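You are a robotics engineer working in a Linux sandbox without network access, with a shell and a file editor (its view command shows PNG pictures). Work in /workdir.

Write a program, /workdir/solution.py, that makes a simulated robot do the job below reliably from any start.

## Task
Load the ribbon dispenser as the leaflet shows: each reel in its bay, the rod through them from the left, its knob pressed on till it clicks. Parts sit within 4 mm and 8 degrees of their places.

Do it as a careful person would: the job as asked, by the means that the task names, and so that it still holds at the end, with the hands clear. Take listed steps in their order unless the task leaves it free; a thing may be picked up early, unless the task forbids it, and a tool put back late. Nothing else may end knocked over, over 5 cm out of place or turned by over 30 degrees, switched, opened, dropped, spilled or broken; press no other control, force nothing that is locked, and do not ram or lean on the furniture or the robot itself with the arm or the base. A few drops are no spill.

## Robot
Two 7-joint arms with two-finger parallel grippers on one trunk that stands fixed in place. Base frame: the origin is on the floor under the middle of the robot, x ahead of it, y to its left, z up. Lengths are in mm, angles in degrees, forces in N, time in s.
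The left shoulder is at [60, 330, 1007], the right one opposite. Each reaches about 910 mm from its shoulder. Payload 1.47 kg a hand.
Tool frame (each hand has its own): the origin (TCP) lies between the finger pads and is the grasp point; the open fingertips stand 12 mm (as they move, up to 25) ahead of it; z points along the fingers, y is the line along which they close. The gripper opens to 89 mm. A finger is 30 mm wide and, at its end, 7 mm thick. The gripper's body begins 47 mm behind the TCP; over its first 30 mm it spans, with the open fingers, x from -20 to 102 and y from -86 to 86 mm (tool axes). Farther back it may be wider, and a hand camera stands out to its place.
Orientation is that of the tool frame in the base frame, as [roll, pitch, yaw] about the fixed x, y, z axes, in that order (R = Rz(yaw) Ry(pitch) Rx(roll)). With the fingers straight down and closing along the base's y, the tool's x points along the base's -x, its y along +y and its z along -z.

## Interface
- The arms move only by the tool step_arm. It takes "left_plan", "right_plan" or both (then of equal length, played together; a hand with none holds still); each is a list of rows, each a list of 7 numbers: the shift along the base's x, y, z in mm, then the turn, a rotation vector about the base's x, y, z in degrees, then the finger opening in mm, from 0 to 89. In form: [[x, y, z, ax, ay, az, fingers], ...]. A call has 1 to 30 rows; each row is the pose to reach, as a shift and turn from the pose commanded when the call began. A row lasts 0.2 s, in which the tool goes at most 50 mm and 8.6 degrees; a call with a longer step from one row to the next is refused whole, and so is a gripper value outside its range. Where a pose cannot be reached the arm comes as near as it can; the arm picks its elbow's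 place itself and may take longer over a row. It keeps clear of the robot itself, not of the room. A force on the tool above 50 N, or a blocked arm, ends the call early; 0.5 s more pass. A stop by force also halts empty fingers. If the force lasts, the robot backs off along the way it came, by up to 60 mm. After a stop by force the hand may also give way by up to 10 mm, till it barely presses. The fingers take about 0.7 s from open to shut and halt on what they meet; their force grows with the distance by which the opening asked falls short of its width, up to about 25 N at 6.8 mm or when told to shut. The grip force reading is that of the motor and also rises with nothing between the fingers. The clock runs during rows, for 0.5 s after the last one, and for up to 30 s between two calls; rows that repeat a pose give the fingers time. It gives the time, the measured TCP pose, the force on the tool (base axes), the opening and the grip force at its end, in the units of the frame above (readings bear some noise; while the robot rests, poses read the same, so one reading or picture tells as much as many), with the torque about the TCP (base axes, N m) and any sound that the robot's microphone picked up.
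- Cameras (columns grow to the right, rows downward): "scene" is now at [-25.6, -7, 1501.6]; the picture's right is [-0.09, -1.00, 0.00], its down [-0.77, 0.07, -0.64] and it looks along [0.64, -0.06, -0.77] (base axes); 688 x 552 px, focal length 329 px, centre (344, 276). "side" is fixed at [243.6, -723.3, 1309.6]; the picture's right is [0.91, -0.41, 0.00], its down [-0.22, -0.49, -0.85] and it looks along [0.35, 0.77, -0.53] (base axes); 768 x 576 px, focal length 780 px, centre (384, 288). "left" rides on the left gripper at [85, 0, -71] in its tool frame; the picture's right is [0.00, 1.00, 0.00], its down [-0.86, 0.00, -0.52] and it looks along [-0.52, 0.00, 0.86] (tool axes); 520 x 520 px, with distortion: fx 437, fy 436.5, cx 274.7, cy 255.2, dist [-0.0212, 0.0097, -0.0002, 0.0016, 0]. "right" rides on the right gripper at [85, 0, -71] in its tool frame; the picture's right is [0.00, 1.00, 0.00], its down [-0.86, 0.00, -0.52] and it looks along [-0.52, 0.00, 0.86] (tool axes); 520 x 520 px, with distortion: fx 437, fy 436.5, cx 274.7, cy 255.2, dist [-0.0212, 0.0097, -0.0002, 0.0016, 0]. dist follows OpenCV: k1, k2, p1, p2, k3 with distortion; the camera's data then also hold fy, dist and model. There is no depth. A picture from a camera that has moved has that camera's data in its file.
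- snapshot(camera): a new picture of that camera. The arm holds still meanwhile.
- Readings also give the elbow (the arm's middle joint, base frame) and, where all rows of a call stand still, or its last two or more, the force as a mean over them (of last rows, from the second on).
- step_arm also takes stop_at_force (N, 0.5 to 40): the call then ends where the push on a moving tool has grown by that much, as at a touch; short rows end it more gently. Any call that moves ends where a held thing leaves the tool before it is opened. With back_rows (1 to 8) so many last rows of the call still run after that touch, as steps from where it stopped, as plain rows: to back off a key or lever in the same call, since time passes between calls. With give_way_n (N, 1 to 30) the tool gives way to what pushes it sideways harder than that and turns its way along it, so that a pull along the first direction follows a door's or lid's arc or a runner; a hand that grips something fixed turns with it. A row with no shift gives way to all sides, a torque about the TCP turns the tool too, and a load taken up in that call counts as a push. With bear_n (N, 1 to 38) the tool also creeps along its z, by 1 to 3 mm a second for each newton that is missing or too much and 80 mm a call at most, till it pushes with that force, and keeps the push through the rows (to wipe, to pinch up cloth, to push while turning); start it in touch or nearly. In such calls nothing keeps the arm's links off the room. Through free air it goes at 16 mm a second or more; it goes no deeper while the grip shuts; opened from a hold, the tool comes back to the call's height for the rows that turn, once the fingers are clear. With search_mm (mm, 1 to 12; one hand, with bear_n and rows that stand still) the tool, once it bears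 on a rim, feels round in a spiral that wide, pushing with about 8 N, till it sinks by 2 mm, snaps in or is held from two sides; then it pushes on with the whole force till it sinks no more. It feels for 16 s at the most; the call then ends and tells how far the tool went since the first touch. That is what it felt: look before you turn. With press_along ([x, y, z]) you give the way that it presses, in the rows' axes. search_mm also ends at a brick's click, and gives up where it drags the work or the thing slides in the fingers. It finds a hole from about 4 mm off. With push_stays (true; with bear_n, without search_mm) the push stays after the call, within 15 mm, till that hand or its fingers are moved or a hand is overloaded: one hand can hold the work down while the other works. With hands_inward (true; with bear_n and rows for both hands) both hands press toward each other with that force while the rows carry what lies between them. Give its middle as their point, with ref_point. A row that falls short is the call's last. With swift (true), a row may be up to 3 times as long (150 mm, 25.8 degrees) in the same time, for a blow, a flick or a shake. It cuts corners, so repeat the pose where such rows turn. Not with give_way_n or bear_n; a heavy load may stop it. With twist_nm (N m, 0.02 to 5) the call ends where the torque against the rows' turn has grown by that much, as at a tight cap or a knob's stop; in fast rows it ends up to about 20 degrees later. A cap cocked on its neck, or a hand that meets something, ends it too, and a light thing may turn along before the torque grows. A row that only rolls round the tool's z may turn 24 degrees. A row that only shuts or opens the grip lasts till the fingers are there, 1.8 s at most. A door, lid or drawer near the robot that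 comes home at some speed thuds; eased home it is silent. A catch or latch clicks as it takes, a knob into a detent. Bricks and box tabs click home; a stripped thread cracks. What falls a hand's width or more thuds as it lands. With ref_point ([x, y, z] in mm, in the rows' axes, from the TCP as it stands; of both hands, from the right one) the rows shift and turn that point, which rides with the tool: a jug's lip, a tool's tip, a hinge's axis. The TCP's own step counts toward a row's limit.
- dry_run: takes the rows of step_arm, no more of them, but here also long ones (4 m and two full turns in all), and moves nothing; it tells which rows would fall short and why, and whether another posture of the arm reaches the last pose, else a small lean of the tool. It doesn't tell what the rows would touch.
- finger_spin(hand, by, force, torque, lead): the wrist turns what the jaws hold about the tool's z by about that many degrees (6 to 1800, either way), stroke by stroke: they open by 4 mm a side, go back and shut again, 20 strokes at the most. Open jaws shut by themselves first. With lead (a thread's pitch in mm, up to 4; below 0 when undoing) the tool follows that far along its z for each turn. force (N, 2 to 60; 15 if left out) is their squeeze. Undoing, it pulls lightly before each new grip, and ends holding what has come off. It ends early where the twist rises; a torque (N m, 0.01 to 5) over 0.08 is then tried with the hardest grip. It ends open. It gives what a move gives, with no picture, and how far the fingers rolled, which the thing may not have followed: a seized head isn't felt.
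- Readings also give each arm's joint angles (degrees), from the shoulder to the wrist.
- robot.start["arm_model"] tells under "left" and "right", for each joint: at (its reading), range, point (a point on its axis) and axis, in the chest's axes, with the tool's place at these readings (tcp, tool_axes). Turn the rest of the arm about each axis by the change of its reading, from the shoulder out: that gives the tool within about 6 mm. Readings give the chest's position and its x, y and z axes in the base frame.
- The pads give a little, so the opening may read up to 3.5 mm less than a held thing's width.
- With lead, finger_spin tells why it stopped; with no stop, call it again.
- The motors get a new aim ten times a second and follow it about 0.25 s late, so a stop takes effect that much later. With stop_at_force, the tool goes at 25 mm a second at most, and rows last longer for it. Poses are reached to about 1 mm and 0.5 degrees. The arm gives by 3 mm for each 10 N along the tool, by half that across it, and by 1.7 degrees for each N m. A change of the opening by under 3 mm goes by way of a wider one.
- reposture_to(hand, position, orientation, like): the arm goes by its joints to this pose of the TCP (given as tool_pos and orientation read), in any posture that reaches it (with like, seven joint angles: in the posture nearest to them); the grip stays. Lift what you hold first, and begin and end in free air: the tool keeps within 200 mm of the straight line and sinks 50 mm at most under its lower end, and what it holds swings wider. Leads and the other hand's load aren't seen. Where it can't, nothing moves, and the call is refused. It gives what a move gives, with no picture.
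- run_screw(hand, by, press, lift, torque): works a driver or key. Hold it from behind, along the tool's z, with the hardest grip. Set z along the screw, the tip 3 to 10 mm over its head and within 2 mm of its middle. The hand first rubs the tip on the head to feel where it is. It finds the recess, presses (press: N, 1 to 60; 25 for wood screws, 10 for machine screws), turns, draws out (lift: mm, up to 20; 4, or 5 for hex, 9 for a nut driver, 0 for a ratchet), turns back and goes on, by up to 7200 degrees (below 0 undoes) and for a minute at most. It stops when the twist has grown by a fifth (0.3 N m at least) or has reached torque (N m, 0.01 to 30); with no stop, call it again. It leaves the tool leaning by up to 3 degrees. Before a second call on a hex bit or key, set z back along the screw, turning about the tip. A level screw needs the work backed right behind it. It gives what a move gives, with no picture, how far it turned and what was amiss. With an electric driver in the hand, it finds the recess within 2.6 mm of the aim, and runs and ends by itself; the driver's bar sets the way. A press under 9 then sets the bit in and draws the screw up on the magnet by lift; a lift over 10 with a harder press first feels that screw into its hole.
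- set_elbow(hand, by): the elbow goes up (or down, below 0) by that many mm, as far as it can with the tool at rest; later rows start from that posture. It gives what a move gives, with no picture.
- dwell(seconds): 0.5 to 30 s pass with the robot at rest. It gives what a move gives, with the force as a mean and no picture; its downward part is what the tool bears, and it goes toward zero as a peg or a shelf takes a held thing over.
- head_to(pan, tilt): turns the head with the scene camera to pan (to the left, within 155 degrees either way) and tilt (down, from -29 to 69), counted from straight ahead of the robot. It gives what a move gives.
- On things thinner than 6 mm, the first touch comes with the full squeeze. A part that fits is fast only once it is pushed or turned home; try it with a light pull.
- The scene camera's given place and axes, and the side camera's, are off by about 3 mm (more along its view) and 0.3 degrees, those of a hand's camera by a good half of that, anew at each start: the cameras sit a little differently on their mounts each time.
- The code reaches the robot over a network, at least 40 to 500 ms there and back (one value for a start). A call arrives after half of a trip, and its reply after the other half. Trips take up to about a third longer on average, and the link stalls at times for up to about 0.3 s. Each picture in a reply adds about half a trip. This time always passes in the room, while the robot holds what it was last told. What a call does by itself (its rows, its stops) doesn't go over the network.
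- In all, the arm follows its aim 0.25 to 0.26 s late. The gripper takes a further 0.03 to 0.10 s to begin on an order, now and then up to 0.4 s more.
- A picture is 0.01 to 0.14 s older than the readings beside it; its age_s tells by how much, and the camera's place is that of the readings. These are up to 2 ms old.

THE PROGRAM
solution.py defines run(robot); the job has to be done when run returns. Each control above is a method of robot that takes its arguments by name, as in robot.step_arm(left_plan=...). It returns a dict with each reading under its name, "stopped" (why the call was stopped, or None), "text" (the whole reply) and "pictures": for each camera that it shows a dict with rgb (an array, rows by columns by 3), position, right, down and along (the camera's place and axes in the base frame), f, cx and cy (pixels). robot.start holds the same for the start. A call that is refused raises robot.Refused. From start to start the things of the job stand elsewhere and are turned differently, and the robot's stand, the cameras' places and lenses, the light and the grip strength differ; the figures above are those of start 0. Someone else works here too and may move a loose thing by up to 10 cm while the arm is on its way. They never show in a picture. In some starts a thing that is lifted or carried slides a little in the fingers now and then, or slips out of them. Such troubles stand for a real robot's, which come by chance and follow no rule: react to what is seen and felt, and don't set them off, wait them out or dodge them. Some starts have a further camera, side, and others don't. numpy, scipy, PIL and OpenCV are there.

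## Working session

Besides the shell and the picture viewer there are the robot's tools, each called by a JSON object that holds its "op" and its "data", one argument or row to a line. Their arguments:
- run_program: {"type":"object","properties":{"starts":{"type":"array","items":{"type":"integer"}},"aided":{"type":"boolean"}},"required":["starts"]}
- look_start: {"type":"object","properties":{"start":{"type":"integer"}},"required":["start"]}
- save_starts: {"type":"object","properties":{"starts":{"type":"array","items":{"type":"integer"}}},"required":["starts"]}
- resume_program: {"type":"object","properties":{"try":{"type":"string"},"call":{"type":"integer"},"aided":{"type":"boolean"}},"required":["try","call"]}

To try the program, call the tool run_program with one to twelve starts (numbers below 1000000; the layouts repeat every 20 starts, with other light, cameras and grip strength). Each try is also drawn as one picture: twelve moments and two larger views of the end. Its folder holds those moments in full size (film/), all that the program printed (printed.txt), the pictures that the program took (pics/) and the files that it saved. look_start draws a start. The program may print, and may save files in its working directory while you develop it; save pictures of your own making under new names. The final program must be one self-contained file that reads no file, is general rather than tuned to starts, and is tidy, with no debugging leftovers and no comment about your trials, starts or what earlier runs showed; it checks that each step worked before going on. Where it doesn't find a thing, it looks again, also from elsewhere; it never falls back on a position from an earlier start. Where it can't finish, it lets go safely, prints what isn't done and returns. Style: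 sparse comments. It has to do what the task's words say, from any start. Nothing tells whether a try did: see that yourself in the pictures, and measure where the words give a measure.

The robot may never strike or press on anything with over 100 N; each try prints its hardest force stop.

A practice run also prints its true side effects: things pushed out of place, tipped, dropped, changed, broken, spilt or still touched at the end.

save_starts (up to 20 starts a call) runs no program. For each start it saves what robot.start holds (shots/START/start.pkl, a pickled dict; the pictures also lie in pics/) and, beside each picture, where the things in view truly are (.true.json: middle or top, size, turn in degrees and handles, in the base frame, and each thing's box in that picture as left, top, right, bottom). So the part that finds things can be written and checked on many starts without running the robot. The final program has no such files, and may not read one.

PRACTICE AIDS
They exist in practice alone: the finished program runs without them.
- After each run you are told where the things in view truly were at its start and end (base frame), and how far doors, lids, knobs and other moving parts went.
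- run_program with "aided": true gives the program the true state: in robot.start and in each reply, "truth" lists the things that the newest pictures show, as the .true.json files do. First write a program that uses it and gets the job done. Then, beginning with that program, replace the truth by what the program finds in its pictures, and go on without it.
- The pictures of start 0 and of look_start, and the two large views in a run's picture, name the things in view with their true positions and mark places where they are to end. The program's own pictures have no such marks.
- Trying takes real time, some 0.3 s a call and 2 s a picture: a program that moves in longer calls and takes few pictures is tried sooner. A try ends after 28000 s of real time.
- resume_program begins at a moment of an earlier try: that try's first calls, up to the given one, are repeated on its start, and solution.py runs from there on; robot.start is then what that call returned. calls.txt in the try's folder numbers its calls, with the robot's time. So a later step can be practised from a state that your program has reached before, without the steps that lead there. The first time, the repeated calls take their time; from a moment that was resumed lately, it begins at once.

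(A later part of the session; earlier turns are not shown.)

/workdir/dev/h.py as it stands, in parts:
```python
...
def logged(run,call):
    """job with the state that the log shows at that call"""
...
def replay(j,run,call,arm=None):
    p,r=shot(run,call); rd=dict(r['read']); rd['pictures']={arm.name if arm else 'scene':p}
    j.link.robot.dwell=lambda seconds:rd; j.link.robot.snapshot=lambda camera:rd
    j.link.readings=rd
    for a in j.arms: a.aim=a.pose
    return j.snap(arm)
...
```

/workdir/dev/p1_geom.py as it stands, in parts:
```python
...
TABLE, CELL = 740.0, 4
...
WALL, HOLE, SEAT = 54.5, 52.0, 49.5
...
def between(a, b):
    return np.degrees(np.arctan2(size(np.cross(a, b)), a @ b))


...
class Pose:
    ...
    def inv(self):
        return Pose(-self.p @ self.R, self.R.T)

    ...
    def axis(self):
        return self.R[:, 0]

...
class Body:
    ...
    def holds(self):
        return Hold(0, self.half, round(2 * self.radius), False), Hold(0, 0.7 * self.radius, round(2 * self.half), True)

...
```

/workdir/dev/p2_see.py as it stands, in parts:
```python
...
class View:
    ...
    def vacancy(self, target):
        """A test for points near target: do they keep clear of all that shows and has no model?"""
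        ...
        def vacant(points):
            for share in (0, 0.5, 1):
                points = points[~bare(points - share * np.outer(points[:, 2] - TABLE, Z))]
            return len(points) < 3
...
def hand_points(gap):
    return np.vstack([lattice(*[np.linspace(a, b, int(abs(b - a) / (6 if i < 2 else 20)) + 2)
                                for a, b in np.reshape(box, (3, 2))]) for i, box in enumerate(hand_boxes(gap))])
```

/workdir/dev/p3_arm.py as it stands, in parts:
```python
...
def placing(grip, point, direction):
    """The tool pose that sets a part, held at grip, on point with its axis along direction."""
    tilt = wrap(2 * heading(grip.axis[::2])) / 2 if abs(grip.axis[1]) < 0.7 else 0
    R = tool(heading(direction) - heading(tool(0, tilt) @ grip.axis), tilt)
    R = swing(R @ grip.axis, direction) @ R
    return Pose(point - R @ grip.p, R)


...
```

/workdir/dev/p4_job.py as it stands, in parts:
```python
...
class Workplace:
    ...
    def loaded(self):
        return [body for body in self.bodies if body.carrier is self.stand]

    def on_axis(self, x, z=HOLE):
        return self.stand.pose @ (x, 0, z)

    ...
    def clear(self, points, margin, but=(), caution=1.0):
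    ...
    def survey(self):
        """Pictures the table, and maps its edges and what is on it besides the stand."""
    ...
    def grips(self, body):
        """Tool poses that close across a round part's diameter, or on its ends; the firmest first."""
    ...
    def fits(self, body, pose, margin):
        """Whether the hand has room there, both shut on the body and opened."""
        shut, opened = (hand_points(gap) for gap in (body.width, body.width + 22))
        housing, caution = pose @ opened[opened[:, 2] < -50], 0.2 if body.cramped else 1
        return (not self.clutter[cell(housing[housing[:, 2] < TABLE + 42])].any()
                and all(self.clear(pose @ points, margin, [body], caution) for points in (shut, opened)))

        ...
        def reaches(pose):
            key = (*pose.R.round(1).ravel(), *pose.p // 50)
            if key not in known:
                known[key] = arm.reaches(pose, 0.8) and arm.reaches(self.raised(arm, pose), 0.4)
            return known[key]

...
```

```bash
cd /workdir; for s in 3006 2013; do echo == $s; awk '/verify.*rod/{f=1} f' runs/031_start$s/log.txt | grep -v snapshot | cut -c1-190 | tail -95; done
```

```text
== 3006
  260 618.3 right n3 [0. 0. 0. 0. 0. 0. 0.]  -> [559.1, -151.7, 768.1] F [-0.02, 0.06, 0.01] gap 21.3 J [  4 114   1]  
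  261 619.8 right n3 [ 0.  0. 10.  0.  0.  0.  0.]  -> [559.0, -151.9, 777.9] F [-0.31, -0.15, -0.23] gap 21.3 J [  4 114   1]  
weight [ 0.08  0.01 -0.09]
  263 623.9 right n4 [-0.1  0.  40.6 -0.  -0.   0.1  0. ]  -> [559.0, -152.0, 818.8] F [0.26, -0.11, -0.05] gap 21.3 J [  4 114   1]  
track knob [ 558.96 -152.14  801.86] yaw 20.11 pitch -0.11 match [0.74] ('local', array([ 0.  ,  0.18, 16.74]), array([57.3 , -0.01,  0.11])) 
  266 629.3 right n11 [   7.  -175.9   -1.    -0.    -0.1   -0.2    0. ]  -> [566.0, -327.8, 817.5] F [-0.43, 0.31, -0.13] gap 21.3 J [ -1 119 -20]  
  267 631.5 right n7 [ -0.   -0.  -34.4   0.    0.    0.    0. ] 6 -> [565.8, -327.6, 782.9] F [-1.0, -1.1, 0.3] gap 21.3 J [ -1 120 -20]  
  268 633.5 right n6 [  0.   0. -11.   0.   0.   0.   0.] 3.0 -> [566.2, -327.6, 772.6] F [0.0, 0.0, -0.6] gap 21.3 J [ -1 120 -20]  
  269 636.4 right n16 [ 0.  0. -9.  0.  0.  0.  0.] 1.8 -> [565.7, -327.5, 767.4] F [-0.6, 0.2, 0.3] gap 21.3 J [ -1 120 -20] stopped in row 10 (right hand): the force on the tool changed by
  271 639.2 right n3 [ 0.1  0.   0.  -0.   0.1  0.   0. ]  -> [565.8, -327.5, 767.4] F [-0.61, 0.14, 0.12] gap 21.3 J [ -1 120 -20]  
  272 641.0 right n3 [ 0.  0.  0.  0.  0.  0. 41.]  -> [565.8, -327.5, 767.4] F [0.01, 0.11, 0.08] gap 41.4 J [ -1 120 -20]  
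  273 643.0 right n6 [ 0.   0.  91.1 -0.  -0.  -0.  41. ]  -> [566.2, -327.7, 859.8] F [-0.32, 0.2, 0.15] gap 41.4 J [ -1 118 -20]  
  274 646.6 right n13 [-216.  -102.4  170.8    0.4    0.1   49.9   41. ]  -> [349.9, -430.4, 1029.1] F [-0.38, -0.22, 0.08] gap 41.4 J [-12 137 -82]  
  277 652.6 right n14 [ 193.6  130.1 -143.1   -0.9   -0.4   60.1   89. ]  -> [543.4, -299.4, 886.8] F [0.43, -0.19, -0.06] gap 88.8 J [  -9  122 -127]  
track knob [ 566.69 -328.26  748.65] yaw 21.34 pitch -1.86 match [0.52]  
  280 661.6 right n25 [  51.6  -18.2  -37.   -11.3    3.  -108.4   89. ]  -> [594.9, -318.5, 849.3] F [0.03, 0.56, -0.34] gap 88.8 J [-19  98 -24]  
  281 663.1 right n3 [  0.1   0.3 -12.2   0.    0.    0.   89. ] 6 -> [595.2, -318.2, 837.0] F [0.6, 0.7, -0.1] gap 88.8 J [-19  99 -24]  
track knob [ 565.96 -327.55  750.6 ] yaw 20.04 pitch 1.43 match [0.66]  
hole 0.51 knob [ 565.94 -327.54  750.57] yaw 20.24 pitch 1.29 match [0.65]  
  284 672.1 right n6 [-29.1  -9.6   9.7   3.7 -10.2  -1.3  44. ]  -> [566.0, -328.2, 846.2] F [-0.06, -0.23, 0.11] gap 44.7 J [-20 118 -25]  
  285 674.4 right n7 [ -0.    0.3 -31.    0.    0.    0.   44. ] 6 -> [566.0, -326.4, 816.0] F [-0.7, -0.4, 0.1] gap 44.7 J [-18 119 -26]  
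track knob [ 565.55 -327.71  750.08] yaw 20.32 pitch 1.84 match [0.61]  
pick knob [ 565.87 -327.54  750.6 ] yaw 20.49 pitch 1.79 match [0.6  0.48]  
  288 678.3 right n3 [ -0.1   0.  -16.    0.   -0.    0.3  44. ]  -> [565.5, -326.9, 799.8] F [0.2, -0.29, -0.46] gap 44.7 J [-18 120 -27]  
  289 680.9 right n9 [  0.4  -0.6 -32.2   0.    0.    0.   44. ] 4 -> [566.2, -327.7, 768.3] F [-0.3, 0.3, 0.0] gap 44.7 J [-18 120 -30]  
  290 682.7 right n3 [0. 0. 0. 0. 0. 0. 0.]  -> [566.2, -327.7, 768.4] F [0.15, 0.18, 0.09] gap 21.0 J [-18 120 -30]  
  291 684.3 right n3 [ 0.  0. 10.  0.  0.  0.  0.]  -> [566.2, -328.1, 778.2] F [-0.07, 0.12, 0.21] gap 21.0 J [-18 120 -29]  
weight [-0.12 -0.02 -0.2 ]
  293 688.3 right n4 [-0.1  0.1 41.2  0.   0.  -0.   0. ]  -> [565.9, -327.9, 819.1] F [0.22, -0.12, 0.17] gap 21.0 J [-20 119 -27]  
track knob [ 565.25 -328.2   802.26] yaw 21.12 pitch -0.35 match [0.71] ('local', array([-0.65,  0.06, 16.64]), array([57.29, -0.52,  0.45])) 
  296 692.9 right n6 [  0.5 -83.9  -1.4   0.2  -0.3  -1.1   0. ]  -> [566.1, -412.8, 818.3] F [-0.17, 0.2, -0.24] gap 21.0 J [-22 118 -37]  
  297 695.1 right n7 [  0.2   0.5 -34.8   0.    0.    0.    0. ] 6 -> [566.8, -411.9, 782.7] F [0.3, 0.1, 0.2] gap 21.0 J [-20 119 -38]  
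  298 697.2 right n6 [  0.   0. -11.   0.   0.   0.   0.] 3.0 -> [566.7, -410.9, 771.9] F [-0.2, 0.5, 0.0] gap 21.0 J [-19 119 -39]  
  299 700.0 right n16 [ 0.  0. -9.  0.  0.  0.  0.] 1.8 -> [567.0, -410.9, 767.7] F [-0.4, 0.0, 0.8] gap 21.0 J [-19 119 -39] stopped in row 10 (right hand): the force on the tool changed by
  301 702.9 right n3 [0. 0. 0. 0. 0. 0. 0.]  -> [567.0, -410.9, 767.7] F [-0.27, -0.16, -0.02] gap 21.0 J [-19 119 -39]  
  302 704.6 right n3 [ 0.  0.  0.  0.  0.  0. 41.]  -> [567.0, -410.8, 767.7] F [-0.04, -0.01, 0.08] gap 40.2 J [-19 119 -39]  
  303 706.7 right n6 [ 0.   0.  90.9  0.  -0.   0.  41. ]  -> [567.0, -412.3, 858.7] F [-0.41, 0.02, 0.38] gap 40.2 J [-22 116 -35]  
  304 710.0 right n12 [-217.   -18.4  171.3   -0.4    0.5   50.7   41. ]  -> [350.5, -429.5, 1030.4] F [0.03, 0.1, -0.03] gap 40.2 J [-23 136 -75]  
  305 711.8 reposture_to   cpu 86
  308 717.8 right n14 [ 193.8   45.8 -143.1   -1.    -0.1   59.9   89. ]  -> [543.8, -383.9, 886.5] F [0.11, -0.24, -0.26] gap 88.4 J [   3  121 -135]  
track knob [ 567.7  -411.58  748.26] yaw 20.98 pitch -2.07 match [0.53]  
  311 726.7 right n25 [  52.1  -17.8  -36.5  -11.2    2.7 -108.6   89. ]  -> [595.8, -402.3, 850.3] F [-0.09, 0.03, 0.2] gap 88.4 J [ -9  98 -27]  
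  312 728.1 right n3 [  0.2   0.4 -13.3   0.    0.    0.   89. ] 6 -> [596.3, -402.0, 837.0] F [-0.4, -0.4, -0.3] gap 88.4 J [ -9  98 -27]  
track knob [ 567.08 -410.66  750.57] yaw 19.86 pitch 1.43 match [0.63]  
hole 1.13 knob [ 566.88 -410.71  750.34] yaw 19.92 pitch 1.29 match [0.63]  
  315 734.5 right n6 [-37.7 -12.3  10.5   3.8 -10.1  -1.1  44. ]  -> [557.9, -413.6, 848.2] F [0.13, -0.13, 0.07] gap 43.6 J [ -9 118 -31]  
  316 736.8 right n7 [  0.3  -0.1 -31.5   0.    0.    0.   44. ] 6 -> [558.9, -413.9, 816.4] F [-0.1, 0.5, 0.7] gap 43.6 J [ -9 119 -32]  
track knob [ 566.64 -411.1   749.99] yaw 20.08 pitch 2.10 match [0.58]  
pick knob [ 566.86 -410.92  750.36] yaw 20.16 pitch 1.96 match [0.57 0.46]  
  319 740.8 right n3 [ -0.   -0.2 -16.    0.1  -0.    0.4  44. ]  -> [558.5, -413.9, 800.2] F [-0.5, 0.14, -0.42] gap 43.6 J [ -8 120 -33]  
  320 743.2 right n8 [ -0.1  -0.1 -31.8   0.    0.    0.   44. ] 4 -> [558.6, -413.8, 768.8] F [-0.3, 0.4, -0.1] gap 43.6 J [ -8 120 -33]  
  321 744.9 right n3 [0. 0. 0. 0. 0. 0. 0.]  -> [558.5, -413.8, 768.5] F [0.22, 0.17, 0.24] gap 21.0 J [ -8 120 -33]  
  322 746.3 right n3 [ 0.  0. 10.  0. -0.  0.  0.]  -> [558.3, -414.5, 778.3] F [-0.1, 0.14, 0.14] gap 21.0 J [ -8 120 -33]  
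weight [-0.1   0.07 -0.23]
  324 750.4 right n4 [ 0.   0.2 41.1  0.  -0.1 -0.   0. ]  -> [558.9, -414.2, 818.7] F [-0.36, -0.15, 0.55] gap 21.0 J [ -8 119 -32]  
  325 754.6 right n16 [ 47.7 288.2   5.4   0.2   0.1  69.8   0. ]  -> [606.7, -126.1, 824.9] F [0.1, -0.17, -0.03] gap 21.0 J [ 11  99 -65]  
track knob [ 607.06 -117.32  808.32] yaw 90.04 pitch 0.02 match [0.61] ('local', array([ 8.85,  0.33, 16.69]), array([57.3 , -0.24,  0.08])) 
track stand [606.73 -19.63 740.  ] yaw -90.10 pitch -0.00 match [0.51]  
hole 0.86 knob [ 607.06 -117.32  808.32] yaw 90.04 pitch 0.02 match [0.61] ('local', array([ 8.85,  0.33, 16.69]), array([57.3 , -0.24,  0.08])) 
  328 758.8 right n4 [ -0.3   1.  -16.7   0.   -0.   -0.2   0. ]  -> [605.2, -124.9, 807.7] F [0.09, 0.15, -0.18] gap 21.0 J [ 10 100 -64]  
  329 760.6 left n3 [0. 0. 0. 0. 0. 0. 0.]  -> [349.6, 430.1, 1030.0] F [-0.12, -0.04, -0.06] gap 0.1 J [  1 137 -90]  
  330 765.8 left n21 [ 257.1 -343.6 -170.1  -26.3   18.2   68.4    0. ]  -> [606.8, 86.2, 859.7] F [0.25, 0.03, 0.13] gap 0.1 J [ 22 105  -4]  
  331 768.6 left n10 [  0.1  -0.  -50.    0.    0.    0.    0. ] 6 -> [606.5, 86.6, 809.4] F [1.1, -0.9, -0.8] gap 0.1 J [ 22 106  -7]  
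  332 771.5 left n10 [-0.  -9.5 -0.   0.   0.   0.   0. ] 2.5 -> [607.2, 76.9, 809.9] F [-0.8, 0.2, -0.4] gap 0.1 J [ 22 105  -6]  
  333 773.0 right n3 [ 0.5 -0.1  0.1 -0.   0.  -0.1  0. ]  -> [606.4, -124.6, 807.8] F [-0.02, -0.09, -0.04] gap 21.0 J [ 10 100 -64]  
track knob [ 606.66 -116.04  790.81] yaw 89.86 pitch 0.24 match [0.61] ('local', array([ 8.63,  0.23, 17.01]), array([57.3 , -0.06, -0.14])) 
track stand [606.74 -19.62 740.  ] yaw -90.29 pitch 0.00 match [0.5]  
  336 776.6 right n3 [-0.3  9.1  0.4 -0.2  0.  -0.1  0. ]  -> [606.0, -115.8, 809.0] F [-0.2, 0.29, 0.0] gap 21.0 J [ 11  99 -64]  
  337 777.9 right n2 [ 0.   0.1 -0.5 -0.2  0.  -0.1  0. ]  -> [605.7, -115.8, 808.0] F [-0.3, 0.6, 0.2] gap 21.0 J [ 11  99 -64]  
  338 781.1 right n12 [ 0.1 11.  -0.   0.   0.   0.   0. ] 4 -> [606.6, -104.7, 807.9] F [-0.9, -0.6, 0.9] gap 21.0 J [ 11  97 -62]  
  339 782.6 right n3 [0. 2. 0. 0. 0. 0. 0.] 20 -> [606.4, -103.0, 808.5] F [0.0, 0.5, 0.5] gap 21.0 J [ 11  97 -62]  
  340 784.2 right n3 [0. 2. 0. 0. 0. 0. 0.] 20 -> [606.4, -101.3, 808.4] F [-0.5, -1.3, -0.1] gap 21.0 J [ 11  97 -62]  
  341 785.6 right n3 [0. 2. 0. 0. 0. 0. 0.] 20 -> [606.3, -98.7, 808.4] F [-0.4, 0.3, -0.1] gap 21.0 J [ 11  97 -62]  
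  342 787.1 right n3 [0. 2. 0. 0. 0. 0. 0.] 20 -> [606.3, -96.7, 808.5] F [0.4, -0.7, 0.3] gap 21.0 J [ 11  97 -62]  
  343 788.6 right n3 [0. 2. 0. 0. 0. 0. 0.] 20 -> [606.7, -95.7, 808.4] F [-0.5, -2.3, -0.7] gap 21.0 J [ 11  96 -62]  
  344 790.0 right n3 [0. 2. 0. 0. 0. 0. 0.] 20 -> [606.3, -94.7, 808.9] F [-2.1, -4.9, 1.0] gap 21.0 J [ 11  96 -61]  {'heard': 'snap'}
  345 791.5 right n3 [ 0.2 -2.   0.7 -0.   0.  -0.   0. ]  -> [606.3, -94.6, 808.9] F [-0.37, -1.99, -0.56] gap 21.0 J [ 11  96 -61]  
  346 793.0 left n3 [ 0. 12.  0. -0.  0. -0.  0.]  -> [606.9, 88.6, 810.2] F [-0.15, 0.53, 0.14] gap 0.1 J [ 22 106  -7]  
  347 794.6 left n4 [ 0.   0.  49.8  0.  -0.   0.   0. ]  -> [607.2, 88.7, 860.2] F [-0.01, -0.25, 0.28] gap 0.1 J [ 22 105  -4]  
  348 796.2 right n18 [ -0.1 -25.6   0.    0.    0.    0.    0. ] 1.6 -> [606.3, -96.7, 808.7] F [-0.2, -0.3, 0.2] gap 21.0 J [ 11  96 -61] stopped in row 4 (right hand): the force on the to
pulled [68.51  0.18 51.66] True
  350 799.0 right n3 [0. 0. 0. 0. 0. 0. 0.]  -> [606.3, -96.7, 808.7] F [-0.02, 0.2, 0.06] gap 21.0 J [ 11  96 -61]  
  351 800.7 right n3 [ 0.  0.  0.  0.  0.  0. 41.]  -> [606.3, -96.7, 808.7] F [-0.07, 0.03, -0.13] gap 40.4 J [ 11  96 -61]  
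  352 802.4 right n4 [ 0.   0.  49.8 -0.   0.   0.  41. ]  -> [606.0, -97.1, 859.1] F [-0.75, 0.21, 0.27] gap 40.4 J [ 12  94 -62]  
  353 807.7 left n21 [-257.1  341.3  170.    26.2  -18.3  -68.1    0. ]  -> [350.7, 429.9, 1029.6] F [-0.44, 0.05, 0.17] gap 0.1 J [  0 137 -89]  
  354 810.5 right n10 [-21.7 105.   32.6  -0.6  -0.2  40.4  89. ]  -> [584.6, 7.7, 891.5] F [-0.02, 0.07, -0.08] gap 88.9 J [ 20  82 -89]  
track stand [606.56 -19.62 740.  ] yaw -90.27 pitch 0.00 match [0.5]  
track knob [607.27 -90.31 789.37] yaw 89.93 pitch -0.42 match [0.73] ('local', array([70.69,  1.04, 49.37]), array([-57.29,  -0.2 ,  -0.42])) 
verify 0.5 knob [607.27 -90.31 789.37] yaw 89.93 pitch -0.42 match [0.73] ('local', array([70.69,  1.04, 49.37]), array([-57.29,  -0.2 ,  -0.42])) 
  357 820.0 right n21 [-234.5 -437.9  138.5    0.9    0.1  -59.9   89. ]  -> [349.8, -429.4, 1029.1] F [-0.34, 0.13, 0.09] gap 88.9 J [ -5 137 -86]  
END red reel [-35.2   -0.13  49.28]
END pink reel [-3.66 -0.09 48.9 ]
END purple reel [30.11 -0.13 48.81]
END rod [-64.45  -0.98  52.76]
END knob [70.69  1.04 49.37]
== 2013
verify 4.2 rod [598.42  33.26 794.04] yaw -92.60 pitch 3.28 match [0.65] ('local', array([-63.3 ,  -2.05,  54.04]), array([57.14, -2.64,  3.28])) 
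  221 467.1 left n20 [-250.8  385.4  171.5   -0.9   -0.3   20.    42. ]  -> [349.2, 429.0, 1027.1] F [-0.21, 0.47, 0.01] gap 41.4 J [-10 138 -83]  
  222 474.1 right n30 [ 53.6  39.9 -27.7 -28.1   0.4 144.9  89. ]  -> [550.1, -24.7, 906.9] F [-0.5, 0.2, 0.0] gap 89.2 J [57 82 -4]  
  223 479.2 right n22 [ 28.5  21.2 -14.7   4.8 -11.1  77.9  89. ]  -> [577.8, -2.4, 892.0] F [0.2, 0.05, -0.09] gap 89.2 J [ 66  83 -71]  
track stand [599.96 -28.88 740.  ] yaw -90.06 pitch 0.00 match [0.5]  
track rod [600.3   37.73 791.2 ] yaw -90.22 pitch 0.32 match [0.6] ('local', array([-66.6 ,   0.27,  51.2 ]), array([57.29, -0.17,  0.32])) 
verify 0.4 rod [600.3   37.73 791.2 ] yaw -90.22 pitch 0.32 match [0.6] ('local', array([-66.6 ,   0.27,  51.2 ]), array([57.29, -0.17,  0.32])) 
  226 487.5 right n21 [-228.1 -427.8  138.3   -0.    -0.    -0.    89. ]  -> [350.2, -428.9, 1027.9] F [-0.45, -0.21, -0.14] gap 89.2 J [ 133  133 -100]  
  227 491.2 reposture_to   cpu 66
  230 497.4 left n18 [ 279.  -318.3 -143.5    0.9   -0.1  -60.    89. ]  -> [628.6, 111.3, 884.6] F [-0.11, -0.43, -0.1] gap 88.8 J [   6   88 -106]  
track knob [650.75 140.5  763.8 ] yaw 81.00 pitch -0.14 match [0.68]  
  233 502.5 left n10 [ 18.8  -1.  -33.9   9.1  -4.3  30.9  89. ]  -> [648.8, 111.2, 851.6] F [-0.43, 0.06, -0.03] gap 88.8 J [ -3  80 -70]  
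track knob [650.38 140.7  764.1 ] yaw 81.39 pitch -0.65 match [0.66]  
hole -0.15 knob [650.34 140.05 764.8 ] yaw 81.19 pitch -0.54 match [0.65]  
  236 514.5 left n30 [  2.   26.2  -3.8  -4.5 -13.1 160.6  44. ]  -> [649.6, 137.1, 848.4] F [-0.1, -0.5, -0.1] gap 44.0 J [-27  86  68]  
  237 517.0 left n9 [ 0.2  3.1 -0.5  1.1 -0.4 19.  44. ]  -> [650.0, 139.2, 847.4] F [-0.27, 0.15, -0.18] gap 44.0 J [-31  86  86]  
  238 518.3 left n3 [  0.2   0.4 -14.4   0.    0.    0.   44. ] 6 -> [650.1, 140.2, 833.3] F [-0.6, 0.6, -0.3] gap 44.0 J [-30  86  86]  
track knob [650.44 140.39 764.28] yaw 81.94 pitch 1.48 match [0.66]  
pick knob [650.47 140.35 764.28] yaw 81.72 pitch 0.87 match [0.66 0.67]  
  241 521.5 left n3 [  0.1   0.3 -16.5  -0.1  -0.1   0.7  44. ]  -> [651.2, 139.8, 816.6] F [0.08, -0.45, -0.06] gap 44.0 J [-31  87  85]  
  242 524.0 left n9 [ -0.7   0.5 -32.3   0.    0.    0.   44. ] 4 -> [650.2, 141.1, 784.4] F [-0.3, 0.1, -0.1] gap 44.0 J [-30  88  84]  
  243 525.7 left n3 [0. 0. 0. 0. 0. 0. 0.]  -> [650.1, 141.1, 784.4] F [0.1, -0.18, 0.1] gap 22.1 J [-30  88  84]  
  244 527.0 left n3 [ 0.  0. 10. -0.  0.  0.  0.]  -> [649.9, 140.0, 794.7] F [-0.1, -0.29, -0.15] gap 22.1 J [-30  88  85]  
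weight [-0.32  0.05 -0.1 ]
  246 530.8 left n4 [ 0.1  0.3 26.8 -0.1 -0.  -0.   0. ]  -> [650.5, 140.2, 820.5] F [-0.33, 0.5, 0.25] gap 22.1 J [-31  87  86]  
track knob [650.45 139.53 800.55] yaw 81.51 pitch 0.12 match [0.72] ('local', array([-0.72,  0.18, 19.84]), array([57.29,  0.29,  0.08])) 
  249 537.8 left n19 [ -87.7 -304.    40.    -0.1   -0.   -61.5    0. ]  -> [561.3, -161.4, 861.2] F [-0.12, -0.05, 0.21] gap 22.1 J [-16  48  60]  
  250 541.5 left n15 [  0.6  -1.1 -74.7   0.    0.    0.    0. ] 6 -> [562.3, -164.7, 784.9] F [-0.4, -0.5, 0.9] gap 22.1 J [-15  51  59]  
  251 543.4 left n6 [  0.   0. -11.   0.   0.   0.   0.] 3.0 -> [561.7, -163.8, 774.4] F [0.3, 1.0, 0.1] gap 22.1 J [-14  52  59]  
  252 546.2 left n16 [ 0.  0. -9.  0.  0.  0.  0.] 1.8 -> [562.0, -163.5, 771.6] F [0.4, -0.4, 0.0] gap 22.1 J [-14  52  59] stopped in row 10 (left hand): the force on the tool changed by a
  254 548.7 left n3 [-0.1 -0.1  0.  -0.1 -0.   0.   0. ]  -> [562.0, -163.6, 771.6] F [0.3, 0.3, 0.24] gap 22.1 J [-14  52  59]  
  255 550.2 left n3 [ 0.  0.  0.  0.  0.  0. 42.]  -> [562.0, -163.6, 771.6] F [0.18, -0.11, -0.11] gap 41.9 J [-14  52  59]  
  256 552.1 left n6 [ 0.   0.  86.8  0.   0.   0.  42. ]  -> [561.1, -165.8, 857.3] F [-0.46, 0.22, -0.17] gap 41.9 J [-15  46  60]  
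  257 558.3 left n27 [-211.5  594.7  172.2    0.2   -0.2  -90.4   42. ]  -> [351.2, 430.5, 1029.7] F [0.11, 0.12, -0.17] gap 41.9 J [-38 135 -62]  
  258 560.3 reposture_to   cpu 72
  261 566.2 right n16 [ 189.2  293.6 -143.7   -1.    -0.1   60.1   89. ]  -> [540.5, -136.3, 887.4] F [0.12, -0.11, 0.09] gap 89.2 J [  21  113 -102]  
track knob [ 560.53 -161.53  747.92] yaw 21.45 pitch 2.50 match [0.5]  
  264 574.5 right n25 [  49.2  -15.1  -37.3  -11.3    2.7 -108.2   89. ]  -> [588.6, -152.1, 848.3] F [-0.29, -0.46, -0.46] gap 89.2 J [ 4 91 -1]  
  265 575.8 right n3 [  0.2   0.4 -12.5   0.    0.    0.   89. ] 6 -> [588.5, -149.4, 836.1] F [-0.5, -1.0, -0.6] gap 89.2 J [ 4 92 -1]  
track knob [ 559.52 -160.46  750.24] yaw 20.41 pitch 1.48 match [0.63]  
hole 0.43 knob [ 559.63 -160.44  750.33] yaw 20.66 pitch 1.75 match [0.63]  
  268 580.9 right n6 [-37.9 -12.3  10.5   3.8 -10.1  -0.9  44. ]  -> [549.3, -162.9, 847.8] F [-0.05, -0.32, 0.06] gap 44.3 J [  4 115  -1]  
  269 583.0 right n7 [  1.   -0.4 -31.1   0.    0.    0.   44. ] 6 -> [552.1, -163.4, 814.9] F [-0.1, 0.6, 0.2] gap 44.3 J [  4 116   0]  
track knob [ 559.67 -160.29  750.86] yaw 20.14 pitch 2.83 match [0.57]  
pick knob [ 559.56 -160.33  750.65] yaw 20.66 pitch 2.56 match [0.57 0.48]  
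  272 586.2 right n3 [ -0.1   0.1 -14.7   0.1  -0.   -0.1  44. ]  -> [551.7, -163.2, 800.8] F [0.13, 0.2, -0.12] gap 44.3 J [  4 117   0]  
  273 588.5 right n8 [ -0.6  -0.3 -31.1   0.    0.    0.   44. ] 4 -> [551.1, -164.2, 770.8] F [0.7, 0.5, -0.2] gap 44.3 J [  4 117   0]  
  274 589.6 right n2 [ 0.   0.5 -0.8  0.2 -0.1 -0.1 44. ]  -> [551.4, -163.3, 769.5] F [0.6, -0.5, -0.9] gap 44.3 J [  4 117   0]  
  275 591.3 right n3 [0. 0. 0. 0. 0. 0. 0.]  -> [551.4, -163.3, 769.6] F [0.09, 0.22, -0.07] gap 21.6 J [  4 117   0]  
  276 592.6 right n3 [ 0.  0. 10. -0.  0.  0.  0.]  -> [551.1, -163.4, 781.1] F [-0.04, -0.03, 0.2] gap 21.6 J [  4 117   0]  
weight [-0.02 -0.02 -0.15]
  278 596.4 right n4 [-0.1  0.1 40.2 -0.1 -0.   0.1  0. ]  -> [550.8, -163.6, 820.7] F [-0.08, -0.15, 0.16] gap 21.6 J [  4 116   0]  
  279 600.3 right n16 [49.  29.3  4.7 -0.1 -0.1 69.2  0. ]  -> [600.2, -134.8, 823.5] F [-0.35, -0.01, -0.21] gap 21.6 J [ 16 102 -63]  
track knob [ 600.03 -125.64  805.64] yaw 89.56 pitch -0.05 match [0.68] ('local', array([ 9.03, -0.22, 17.87]), array([57.3 ,  0.14,  0.15])) 
track stand [599.36 -29.14 740.  ] yaw -89.92 pitch 0.00 match [0.5]  
hole 0.66 knob [ 600.03 -125.64  805.64] yaw 89.56 pitch -0.05 match [0.68] ('local', array([ 9.03, -0.22, 17.87]), array([57.3 ,  0.14,  0.15])) 
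  282 603.8 right n4 [ -0.3  -0.3 -15.2   0.1  -0.    0.5   0. ]  -> [599.6, -134.3, 810.1] F [0.35, 0.13, -0.44] gap 21.6 J [ 16 102 -63]  
  283 605.5 left n3 [0. 0. 0. 0. 0. 0. 0.]  -> [350.1, 430.0, 1030.5] F [-0.02, 0.0, -0.17] gap 0.0 J [  1 137 -90]  
  284 610.5 left n21 [ 249.  -353.1 -170.4  -26.2   18.4   68.5    0. ]  -> [600.4, 76.6, 860.8] F [-0.1, 0.2, -0.31] gap 0.0 J [ 23 106  -3]  
  285 613.5 left n11 [ -0.6   0.  -50.5   0.    0.    0.    0. ] 6 -> [597.1, 76.7, 808.5] F [-0.3, -0.2, -0.5] gap 0.0 J [ 23 107  -6]  
  286 614.6 left n2 [ 1.5 -0.   0.9  0.1 -0.1  0.1  0. ]  -> [599.1, 76.7, 810.1] F [-1.0, -0.5, 0.4] gap 0.0 J [ 23 107  -6]  
  287 617.3 left n10 [ 0.  -9.5  0.   0.   0.   0.   0. ] 2.5 -> [600.3, 66.6, 809.8] F [0.5, 0.1, 0.7] gap 0.0 J [ 23 106  -5]  
  288 618.6 right n3 [ 0.1 -0.2 -0.5  0.   0.   0.   0. ]  -> [599.6, -134.0, 808.9] F [-0.15, 0.16, 0.15] gap 21.6 J [ 16 102 -63]  
track knob [ 599.38 -124.94  791.03] yaw 90.19 pitch 0.01 match [0.68] ('local', array([ 9.03, -0.19, 17.89]), array([57.3 ,  0.01,  0.09])) 
track stand [599.62 -28.9  740.  ] yaw -90.19 pitch 0.00 match [0.53]  
  291 621.8 right n3 [-0.2  8.9  0.2 -0.  -0.  -0.4  0. ]  -> [599.9, -125.7, 808.9] F [-0.01, 0.44, -0.07] gap 21.6 J [ 16 101 -62]  
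  292 624.9 right n12 [ 0. 11. -0.  0.  0.  0.  0.] 4 -> [599.5, -115.5, 809.5] F [-0.1, -0.6, 1.8] gap 21.6 J [ 16 100 -61]  
  293 626.2 right n3 [-0.  2. -0.  0.  0.  0.  0.] 20 -> [599.7, -114.0, 809.5] F [-1.3, -1.6, 4.0] gap 21.6 J [ 16 100 -61]  
  294 627.5 right n3 [-0.  2. -0.  0.  0.  0.  0.] 20 -> [599.8, -111.6, 809.3] F [-0.5, -2.5, 2.8] gap 21.6 J [ 16 100 -60]  
  295 628.9 right n3 [-0.  2. -0.  0.  0.  0.  0.] 20 -> [599.4, -108.7, 809.3] F [0.4, -1.5, 2.2] gap 21.6 J [ 16 100 -60]  
  296 630.2 right n3 [-0.  2. -0.  0.  0.  0.  0.] 20 -> [599.4, -107.4, 809.3] F [1.5, -2.3, 2.2] gap 21.6 J [ 16 100 -60]  
  297 631.5 right n3 [-0.  2. -0.  0.  0.  0.  0.] 20 -> [599.6, -105.9, 809.5] F [0.2, -3.7, 3.2] gap 21.6 J [ 16  99 -60]  
  298 632.8 right n3 [-0.  2. -0.  0.  0.  0.  0.] 20 -> [599.6, -104.8, 810.1] F [-0.7, -5.3, 4.6] gap 21.6 J [ 16  99 -60]  {'heard': 'snap'}
  299 634.1 right n3 [-0.1 -2.2  1.1 -0.1  0.  -0.   0. ]  -> [599.5, -104.8, 810.1] F [1.16, -2.59, 1.78] gap 21.6 J [ 16  99 -60]  
  300 635.4 left n3 [-0. 12. -0.  0.  0.  0.  0.]  -> [601.6, 79.0, 810.7] F [-0.2, 0.16, 0.21] gap 0.0 J [ 23 106  -6]  
  301 636.9 left n4 [ 0.   0.  49.1  0.   0.  -0.   0. ]  -> [601.7, 81.6, 861.2] F [-0.36, 0.56, 0.44] gap 0.0 J [ 23 106  -3]  
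  302 638.3 right n17 [ -0.2 -25.1   0.    0.    0.    0.    0. ] 1.6 -> [598.8, -104.9, 809.9] F [1.1, -0.5, 0.2] gap 21.6 J [ 16  99 -60] stopped in row 3 (right hand): the force on the to
pulled [66.87 -0.62 51.91] True
  304 640.8 right n3 [ 0.1  0.1 -0.1  0.   0.   0.   0. ]  -> [599.0, -104.8, 809.8] F [-0.05, 0.13, -0.29] gap 21.6 J [ 16  99 -60]  
  305 642.3 right n3 [ 0.  0.  0.  0.  0.  0. 41.]  -> [598.7, -104.1, 810.0] F [-0.09, -0.09, 0.14] gap 40.3 J [ 16  99 -60]  
  306 643.8 right n4 [ 0.   0.  48.6  0.  -0.   0.  41. ]  -> [600.4, -104.5, 857.5] F [-0.15, 0.02, 0.08] gap 40.3 J [ 17  97 -61]  
  307 649.0 left n21 [-251.4  349.7  169.5   26.3  -18.4  -68.5    0. ]  -> [350.8, 432.2, 1030.7] F [0.26, 0.06, 0.12] gap 0.0 J [  0 137 -89]  
  308 651.8 right n10 [-22.2 103.7  33.4  -0.8  -0.2  40.4  89. ]  -> [577.6, -1.7, 892.9] F [0.11, -0.12, 0.15] gap 88.7 J [ 25  86 -88]  
track stand [599.48 -29.72 740.  ] yaw -90.29 pitch -0.00 match [0.47]  
track knob [599.91 -98.16 789.51] yaw 89.93 pitch 0.25 match [0.84] ('local', array([68.43,  0.77, 49.51]), array([-57.29,  -0.22,   0.25])) 
verify 0.3 knob [599.91 -98.16 789.51] yaw 89.93 pitch 0.25 match [0.84] ('local', array([68.43,  0.77, 49.51]), array([-57.29,  -0.22,   0.25])) 
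  311 660.7 right n21 [-227.5 -428.7  137.8    0.8    0.1  -60.    89. ]  -> [350.2, -430.8, 1028.9] F [0.13, -0.23, -0.23] gap 88.7 J [  0 137 -89]  
END red reel [-34.8   -0.31  49.24]
END pink reel [-3.87  0.13 48.58]
END purple reel [31.32 -0.08 48.8 ]
END rod [-66.6    0.27  51.2 ]
END knob [68.43  0.77 49.51]
```

```bash
cd /workdir; awk '/verify.*rod/{f=1} f' runs/031_start3006/log.txt | cut -c1-170 | head -75 | grep -v "^  .* step\|weight"; ls runs/031_start3006/*.jpg | tail -32 | xargs -n1 basename | tr '\n' ' '; cat dev/t26.py; cat dev/t27.py
```

```text
verify 3.2 rod [605.66  43.85 792.76] yaw -92.07 pitch 2.54 match [0.63] ('local', array([-64.45,  -0.98,  52.76]), array([57.21, -1.96,  2.54])) 
  212 504.0 left n20 [-257.   375.5  171.6    0.1    0.    20.4   41. ]  -> [349.7, 430.1, 1031.1] F [0.16, 0.47, -0.07] gap 41.6 J [-10 137 -83]  
  213 508.3 right n17 [-153.8 -375.8   96.2    0.    -0.    -0.    89. ]  -> [350.4, -430.1, 1029.4] F [-0.21, -0.07, -0.03] gap 88.9 J [-13 158  61]  
  214 512.4 reposture_to   cpu 66
  216 None snapshot scene {'taken': ''} cpu 66
  217 519.1 left n18 [ 268.2 -305.4 -145.6    0.9   -0.1  -60.1   89. ]  -> [618.6, 124.3, 884.3] F [0.14, -0.39, 0.16] gap 88.8 J [   6   93 -106]  
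  219 None snapshot left {'taken': ''} cpu 66
track knob [640.6  153.17 764.36] yaw 74.33 pitch -1.22 match [0.69]  
  220 524.5 left n9 [ 14.1  -1.  -33.3   8.9  -4.7  24.1  89. ]  -> [632.8, 123.9, 851.4] F [0.06, -0.24, -0.25] gap 88.8 J [ -2  89 -76]  
  222 None snapshot left {'taken': ''} cpu 67
track knob [640.8  153.21 764.23] yaw 74.62 pitch -1.15 match [0.69]  
hole -0.14 knob [640.81 153.37 764.  ] yaw 74.59 pitch -1.02 match [0.68]  
  223 535.9 left n30 [  7.3  26.5  -3.9  -5.9 -12.4 160.7  44. ]  -> [639.9, 150.6, 847.3] F [0.2, 0.0, 0.1] gap 44.0 J [-26  90  61]  
  224 538.6 left n9 [ 0.9  3.1 -0.5  1.  -0.5 19.1 44. ]  -> [640.7, 152.7, 847.5] F [-0.36, 0.41, -0.33] gap 44.0 J [-30  91  79]  
  225 540.2 left n4 [  0.1   0.3 -15.2   0.    0.    0.   44. ] 6 -> [640.7, 153.0, 831.3] F [-0.5, -0.3, -0.4] gap 44.0 J [-29  91  78]  
  227 None snapshot left {'taken': ''} cpu 70
track knob [640.6  153.48 764.58] yaw 74.53 pitch 1.92 match [0.69]  
pick knob [640.58 153.27 764.31] yaw 74.67 pitch 1.35 match [0.68 0.67]  
  228 544.0 left n3 [ -0.2  -0.1 -15.7   0.1   0.    0.1  44. ]  -> [641.0, 153.5, 816.1] F [-0.02, -0.15, -0.37] gap 44.0 J [-28  92  78]  
  229 546.5 left n8 [ -0.4  -0.2 -31.8   0.    0.    0.   44. ] 4 -> [639.7, 152.6, 783.8] F [0.7, -0.2, -0.2] gap 44.0 J [-29  92  76]  
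  230 548.1 left n3 [0. 0. 0. 0. 0. 0. 0.]  -> [640.0, 152.6, 784.2] F [0.17, 0.09, 0.12] gap 21.8 J [-29  92  76]  
  231 549.5 left n3 [ 0.  0. 10. -0.  0.  0.  0.]  -> [639.7, 153.5, 793.8] F [-0.2, 0.04, 0.45] gap 21.8 J [-29  92  77]  
  233 553.6 left n4 [ 0.3 -0.2 27.   0.   0.   0.   0. ]  -> [641.1, 153.4, 820.7] F [-0.1, 0.06, 0.28] gap 21.8 J [-30  92  78]  
  235 None snapshot left {'taken': ''} cpu 70
track knob [641.52 154.27 801.43] yaw 74.54 pitch -0.02 match [0.75] ('local', array([ 1.08,  0.11, 19.37]), array([57.3 , -0.04, -0.08])) 
  236 560.9 left n19 [ -83.8 -301.5   39.5    0.     0.1  -54.6    0. ]  -> [556.6, -148.5, 860.0] F [-0.43, -0.18, 0.2] gap 21.8 J [-14  56  59]  
  237 564.7 left n15 [  0.2   0.1 -74.3   0.    0.    0.    0. ] 6 -> [556.7, -148.8, 786.1] F [-0.1, 1.1, 0.0] gap 21.8 J [-13  60  59]  
  238 566.8 left n6 [  0.   0. -11.   0.   0.   0.   0.] 3.0 -> [557.2, -148.4, 775.6] F [-0.2, 0.7, -0.8] gap 21.8 J [-13  60  59]  
  239 569.6 left n16 [ 0.  0. -9.  0.  0.  0.  0.] 1.8 -> [556.9, -148.6, 771.4] F [0.5, 0.6, 1.1] gap 21.8 J [-15  60  58] stopped in row 10 (left hand): the force on th
  241 572.4 left n3 [ 0.   0.   0.  -0.1 -0.   0.   0. ]  -> [556.9, -148.6, 771.4] F [-0.02, -0.03, -0.03] gap 21.8 J [-15  60  58]  
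  242 574.0 left n3 [ 0.  0.  0.  0.  0.  0. 41.]  -> [556.9, -148.6, 771.4] F [-0.05, 0.07, 0.22] gap 40.6 J [-15  60  58]  
  243 576.1 left n6 [ 0.  0. 87.  0.  0.  0. 41.]  -> [557.0, -148.0, 858.3] F [-0.1, 0.22, 0.27] gap 40.6 J [-16  56  59]  
  244 582.1 left n25 [-207.   578.3  171.6   -0.2    0.1  -90.2   41. ]  -> [350.0, 429.9, 1029.4] F [0.02, -0.08, -0.04] gap 40.6 J [-38 136 -61]  
  245 584.2 reposture_to   cpu 71
  247 None snapshot scene {'taken': ''} cpu 71
  248 590.7 right n16 [ 185.6  309.1 -143.4   -1.    -0.2   60.2   89. ]  -> [535.1, -120.3, 886.9] F [-0.3, 0.17, 0.22] gap 88.9 J [  21  113 -100]  
  250 None snapshot right {'taken': ''} cpu 72
track knob [ 559.65 -152.09  749.33] yaw 21.34 pitch -1.40 match [0.48]  
  251 599.6 right n26 [  52.7  -21.3  -48.7  -11.3    2.7 -108.4   89. ]  -> [587.8, -142.6, 837.8] F [-0.17, 0.09, -0.24] gap 88.9 J [ 4 91  0]  
  253 None snapshot right {'taken': ''} cpu 73
track knob [ 558.96 -151.45  750.53] yaw 20.40 pitch 1.09 match [0.62]  
hole 0.43 knob [ 559.07 -151.43  750.68] yaw 20.67 pitch 0.90 match [0.62]  
  254 608.0 right n6 [-28.8  -9.2   9.1   3.8 -10.1  -0.9  44. ]  -> [559.1, -151.4, 847.1] F [0.0, 0.08, -0.06] gap 44.2 J [  4 112   0]  
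  255 610.2 right n7 [ -0.   -0.  -31.4   0.    0.    0.   44. ] 6 -> [559.0, -151.7, 814.5] F [0.9, -0.3, 0.2] gap 44.2 J [  4 114   1]  
  257 None snapshot right {'taken': ''} cpu 77
track knob [ 558.84 -151.73  750.53] yaw 20.21 pitch 2.51 match [0.56]  
pick knob [ 559.03 -151.61  750.83] yaw 20.39 pitch 2.31 match [0.55 0.42]  
  258 614.0 right n3 [ -0.   -0.2 -15.9  -0.   -0.   -0.2  44. ]  -> [559.5, -151.2, 799.3] F [0.26, -0.19, -0.29] gap 44.2 J [  4 114   1]  
  259 616.5 right n8 [ -0.5  -0.4 -31.5   0.    0.    0.   44. ] 4 -> [558.9, -151.8, 767.7] F [-0.4, 0.3, -0.8] gap 44.2 J [  4 114   1]  
  260 618.3 right n3 [0. 0. 0. 0. 0. 0. 0.]  -> [559.1, -151.7, 768.1] F [-0.02, 0.06, 0.01] gap 21.3 J [  4 114   1]  
  261 619.8 right n3 [ 0.  0. 10.  0.  0.  0.  0.]  -> [559.0, -151.9, 777.9] F [-0.31, -0.15, -0.23] gap 21.3 J [  4 114   1]  
  263 623.9 right n4 [-0.1  0.  40.6 -0.  -0.   0.1  0. ]  -> [559.0, -152.0, 818.8] F [0.26, -0.11, -0.05] gap 21.3 J [  4 114   1]  
  265 None snapshot right {'taken': ''} cpu 77
track knob [ 558.96 -152.14  801.86] yaw 20.11 pitch -0.11 match [0.74] ('local', array([ 0.  ,  0.18, 16.74]), array([57.3 , -0.01,  0.11])) 
  266 629.3 right n11 [   7.  -175.9   -1.    -0.    -0.1   -0.2    0. ]  -> [566.0, -327.8, 817.5] F [-0.43, 0.31, -0.13] gap 21.3 J [ -1 119 -20]  
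  267 631.5 right n7 [ -0.   -0.  -34.4   0.    0.    0.    0. ] 6 -> [565.8, -327.6, 782.9] F [-1.0, -1.1, 0.3] gap 21.3 J [ -1 120 -20]  
  268 633.5 right n6 [  0.   0. -11.   0.   0.   0.   0.] 3.0 -> [566.2, -327.6, 772.6] F [0.0, 0.0, -0.6] gap 21.3 J [ -1 120 -20]  
  269 636.4 right n16 [ 0.  0. -9.  0.  0.  0.  0.] 1.8 -> [565.7, -327.5, 767.4] F [-0.6, 0.2, 0.3] gap 21.3 J [ -1 120 -20] stopped in row 10 (right hand): the force on
  271 639.2 right n3 [ 0.1  0.   0.  -0.   0.1  0.   0. ]  -> [565.8, -327.5, 767.4] F [-0.61, 0.14, 0.12] gap 21.3 J [ -1 120 -20]  
  272 641.0 right n3 [ 0.  0.  0.  0.  0.  0. 41.]  -> [565.8, -327.5, 767.4] F [0.01, 0.11, 0.08] gap 41.4 J [ -1 120 -20]  
  273 643.0 right n6 [ 0.   0.  91.1 -0.  -0.  -0.  41. ]  -> [566.2, -327.7, 859.8] F [-0.32, 0.2, 0.15] gap 41.4 J [ -1 118 -20]  
  274 646.6 right n13 [-216.  -102.4  170.8    0.4    0.1   49.9   41. ]  -> [349.9, -430.4, 1029.1] F [-0.38, -0.22, 0.08] gap 41.4 J [-12 137 -82]  
  276 None snapshot scene {'taken': ''} cpu 78
  277 652.6 right n14 [ 193.6  130.1 -143.1   -0.9   -0.4   60.1   89. ]  -> [543.4, -299.4, 886.8] F [0.43, -0.19, -0.06] gap 88.8 J [  -9  122 -127]  
  279 None snapshot right {'taken': ''} cpu 78
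track knob [ 566.69 -328.26  748.65] yaw 21.34 pitch -1.86 match [0.52]  
  280 661.6 right n25 [  51.6  -18.2  -37.   -11.3    3.  -108.4   89. ]  -> [594.9, -318.5, 849.3] F [0.03, 0.56, -0.34] gap 88.8 J [-19  98 -24]  
  281 663.1 right n3 [  0.1   0.3 -12.2   0.    0.    0.   89. ] 6 -> [595.2, -318.2, 837.0] F [0.6, 0.7, -0.1] gap 88.8 J [-19  99 -24]  
  283 None snapshot right {'taken': ''} cpu 80
track knob [ 565.96 -327.55  750.6 ] yaw 20.04 pitch 1.43 match [0.66]  
hole 0.51 knob [ 565.94 -327.54  750.57] yaw 20.24 pitch 1.29 match [0.65]  
  284 672.1 right n6 [-29.1  -9.6   9.7   3.7 -10.2  -1.3  44. ]  -> [566.0, -328.2, 846.2] F [-0.06, -0.23, 0.11] gap 44.7 J [-20 118 -25]  
  285 674.4 right n7 [ -0.    0.3 -31.    0.    0.    0.   44. ] 6 -> [566.0, -326.4, 816.0] F [-0.7, -0.4, 0.1] gap 44.7 J [-18 119 -26]  
o227_078_track_knob.jpg o227_079_pick_knob.jpg o227_080_pick_knob.jpg o235_081_track_knob.jpg o250_082_track_knob.jpg o253_083_track_knob.jpg o253_084_hole_knob.jpg o257_085_track_knob.jpg o257_086_pick_knob.jpg o257_087_pick_knob.jpg o265_088_track_knob.jpg o279_089_track_knob.jpg o283_090_track_knob.jpg o283_091_hole_knob.jpg o287_092_track_knob.jpg o287_093_pick_knob.jpg o287_094_pick_knob.jpg o295_095_track_knob.jpg o310_096_track_knob.jpg o314_097_track_knob.jpg o314_098_hole_knob.jpg o318_099_track_knob.jpg o318_100_pick_knob.jpg o318_101_pick_knob.jpg o327_102_track_knob.jpg o327_103_track_stand.jpg o327_104_hole_knob.jpg o335_105_track_knob.jpg o335_106_track_stand.jpg o356_107_track_stand.jpg o356_108_track_knob.jpg o356_109_verify_knob.jpg from h import *
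TR={1:((734,26),-87),4:((845,-50),-90),15:((794,-95),-90),16:((873,43),-88),17:((794,-95),-90),11:((794,-95),-90),2:((794,-45),-90)}
def state(run):
    d=f'/workdir/runs/{run}'
    L=open(d+'/log.txt').read().splitlines()
    for l in L:
        if l.startswith('  '):
            if 'snapshot' in l:
                call=int(l.split()[0]); cam=l.split()[3]
                if cam=='scene': scene=call
        elif re.match('(search|track) rod',l) and float(re.search(r'match \[([^\]]*)',l)[1])>0.45: last=call,cam,scene
    j=logged(run,last[0]); a=getattr(j,last[1])
    ov=replay(j,run,last[2]); j.park=lambda a:None; snap=j.snap; j.snap=lambda: ov; j.survey(); del j.snap
    v=replay(j,run,last[0],a)
    return j,v
def ways(j,v):
    body=j.rod; vacant=v.vacancy(body); out=[]
    uses=lambda grip: [j.entered(grip, HOME + 2)] if grip.axis[0] > 0 else []
    for body.hold in body.holds:
        g=j.grips(body); s=[]
        for body.cramped in (False,True):
            g=j.grips(body)
            f=[p for p in g if j.fits(body,p,2-body.cramped)]
            r=[p for p in f[:300] if any(a.reaches(p,0.8) and a.reaches(j.raised(a,p),0.4) for a in [j.left])]
            s.append((len(g),len(f),len(r)))
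        out.append((body.hold.x,s[1]))
    return out
if __name__=='__main__':
  for run in ('028_start1','028_start4','028_start15','028_start16','028_start17','027_start1'):
    j,v=state(run); n=int(run.split('start')[1])
    print(run,j.rod.pose.p,round(j.rod.pose.yaw)); print('  as is',ways(j,v))
    c,y=TR[n]; j.leaflet.pose=flat(np.r_[c,TABLE]-96.5*turn(y*Z)@Y,y)
    for j.leaflet.berth in (11,3): print('  true',j.leaflet.berth,ways(j,v))
from t26 import *
for run in ('028_start1','028_start4','028_start15','028_start16','028_start17','027_start1','027_start2','027_start11','027_start15','027_start17'):
    j,v=state(run); body=j.rod
    def pick(arm,body,view,uses):
        p=j.plan(arm,body,uses,lambda p:body.cramped or vacant((lambda q:q[q[:,2]<TABLE+30])(p@hand_points(body.width+22))))
        if p: print(run,arm.name,body.hold.x,body.cramped,p.p,p.R[:,2],round(time.time()-t))
        return bool(p)
    vacant=v.vacancy(body); j.pick=pick; j.examine=lambda *a:v; t=time.time()
    try: j.grasp(body,[j.left],lambda grip: [j.entered(grip, HOME + 2)] if grip.axis[0] > 0 else [])
    except Trouble as e: print(run,e,round(time.time()-t))
```

```bash
cd /workdir/dev; cat > t28.py <<'E'
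from h import *
def state(run,scene,call,upto,cam):
    j=logged(run,upto); a=getattr(j,cam)
    ov=replay(j,run,scene); j.park=lambda a:None; j.snap=lambda: ov; j.survey(); del j.snap
    return j,replay(j,run,call,a)
if __name__=='__main__':
  for scene,call,upto in ((247,250,253),(276,279,283),(307,310,314)):
    j,v=state('031_start3006',scene,call,upto,'right'); k=j.knob; arm=j.right; stand=j.stand
    if k.pose.axis[0]<0: print('flip?')
    k.hold=k.holds[0]; k.cramped=False; vacant=v.vacancy(k)
    off=lambda grip,gap: placing(grip, j.on_axis(WALL + 12 + gap, k.place.p[2]), -stand.pose.axis)
    print(k.pose.p,k.pose.yaw,stand.pose.p,stand.pose.yaw,[(b.name,b.local.p) for b in j.loaded()])
    n=0
    for pose in j.grips(k):
        g=pose.inv()@k.pose
        if g.axis[0]<=0: continue
        u=off(g,-2); pts=pose@hand_points(44)
        bad=[b.name for b in j.bodies if b is not k and b.local and not all(j.clear(u@hand_points(w),2,[x for x in j.bodies if x is not b]) for w in (22,44))]
        housing=u@hand_points(44)[hand_points(44)[:,2]<-50]
        r=(arm.reaches(pose,.8),vacant(pts[pts[:,2]<TABLE+30]),j.fits(k,pose,2),arm.reaches(u,.8),j.fits(k,u,2))
        if r[4] or n<0: print('  ',g.p,round(90-between(pose.axis,Z)),r,bad)
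        n+=1
    print(n)
E
python t28.py
```

```text
[ 559.1 -151.4  750.7] 20.67 [606.5 -20.6 740. ] -90.11 [('red reel', array([-35.2,  -0.1,  49.3])), ('pink reel', array([-3.7, -0.1, 48.9])), ('purple reel', array([30.1, -0.1, 48.8])), ('rod', array([-64.4,  -1. ,  52.8]))]
   [ 7.5  0.  24. ] 10 (np.True_, False, True, np.True_, True) []
   [10.5  0.  24. ] 10 (np.True_, False, True, np.True_, True) []
183
[ 565.9 -327.5  750.6] 20.24 [606.5 -20.6 740. ] -90.11 [('red reel', array([-35.2,  -0.1,  49.3])), ('pink reel', array([-3.7, -0.1, 48.9])), ('purple reel', array([30.1, -0.1, 48.8])), ('rod', array([-64.4,  -1. ,  52.8]))]
   [15.  0. 19.] 0 (np.True_, True, True, np.True_, True) []
   [ 7.5  0.  24. ] 10 (np.True_, True, True, np.True_, True) []
   [10.5  0.  24. ] 10 (np.True_, True, True, np.True_, True) []
170
[ 566.9 -410.7  750.3] 19.92 [606.5 -20.6 740. ] -90.11 [('red reel', array([-35.2,  -0.1,  49.3])), ('pink reel', array([-3.7, -0.1, 48.9])), ('purple reel', array([30.1, -0.1, 48.8])), ('rod', array([-64.4,  -1. ,  52.8]))]
   [ 9.  0. 18.] 0 (np.True_, True, True, np.True_, True) []
   [ 7.5  0.  24. ] 10 (np.True_, True, True, np.True_, True) []
   [10.5  0.  24. ] 10 (np.True_, True, True, np.True_, True) []
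152
```

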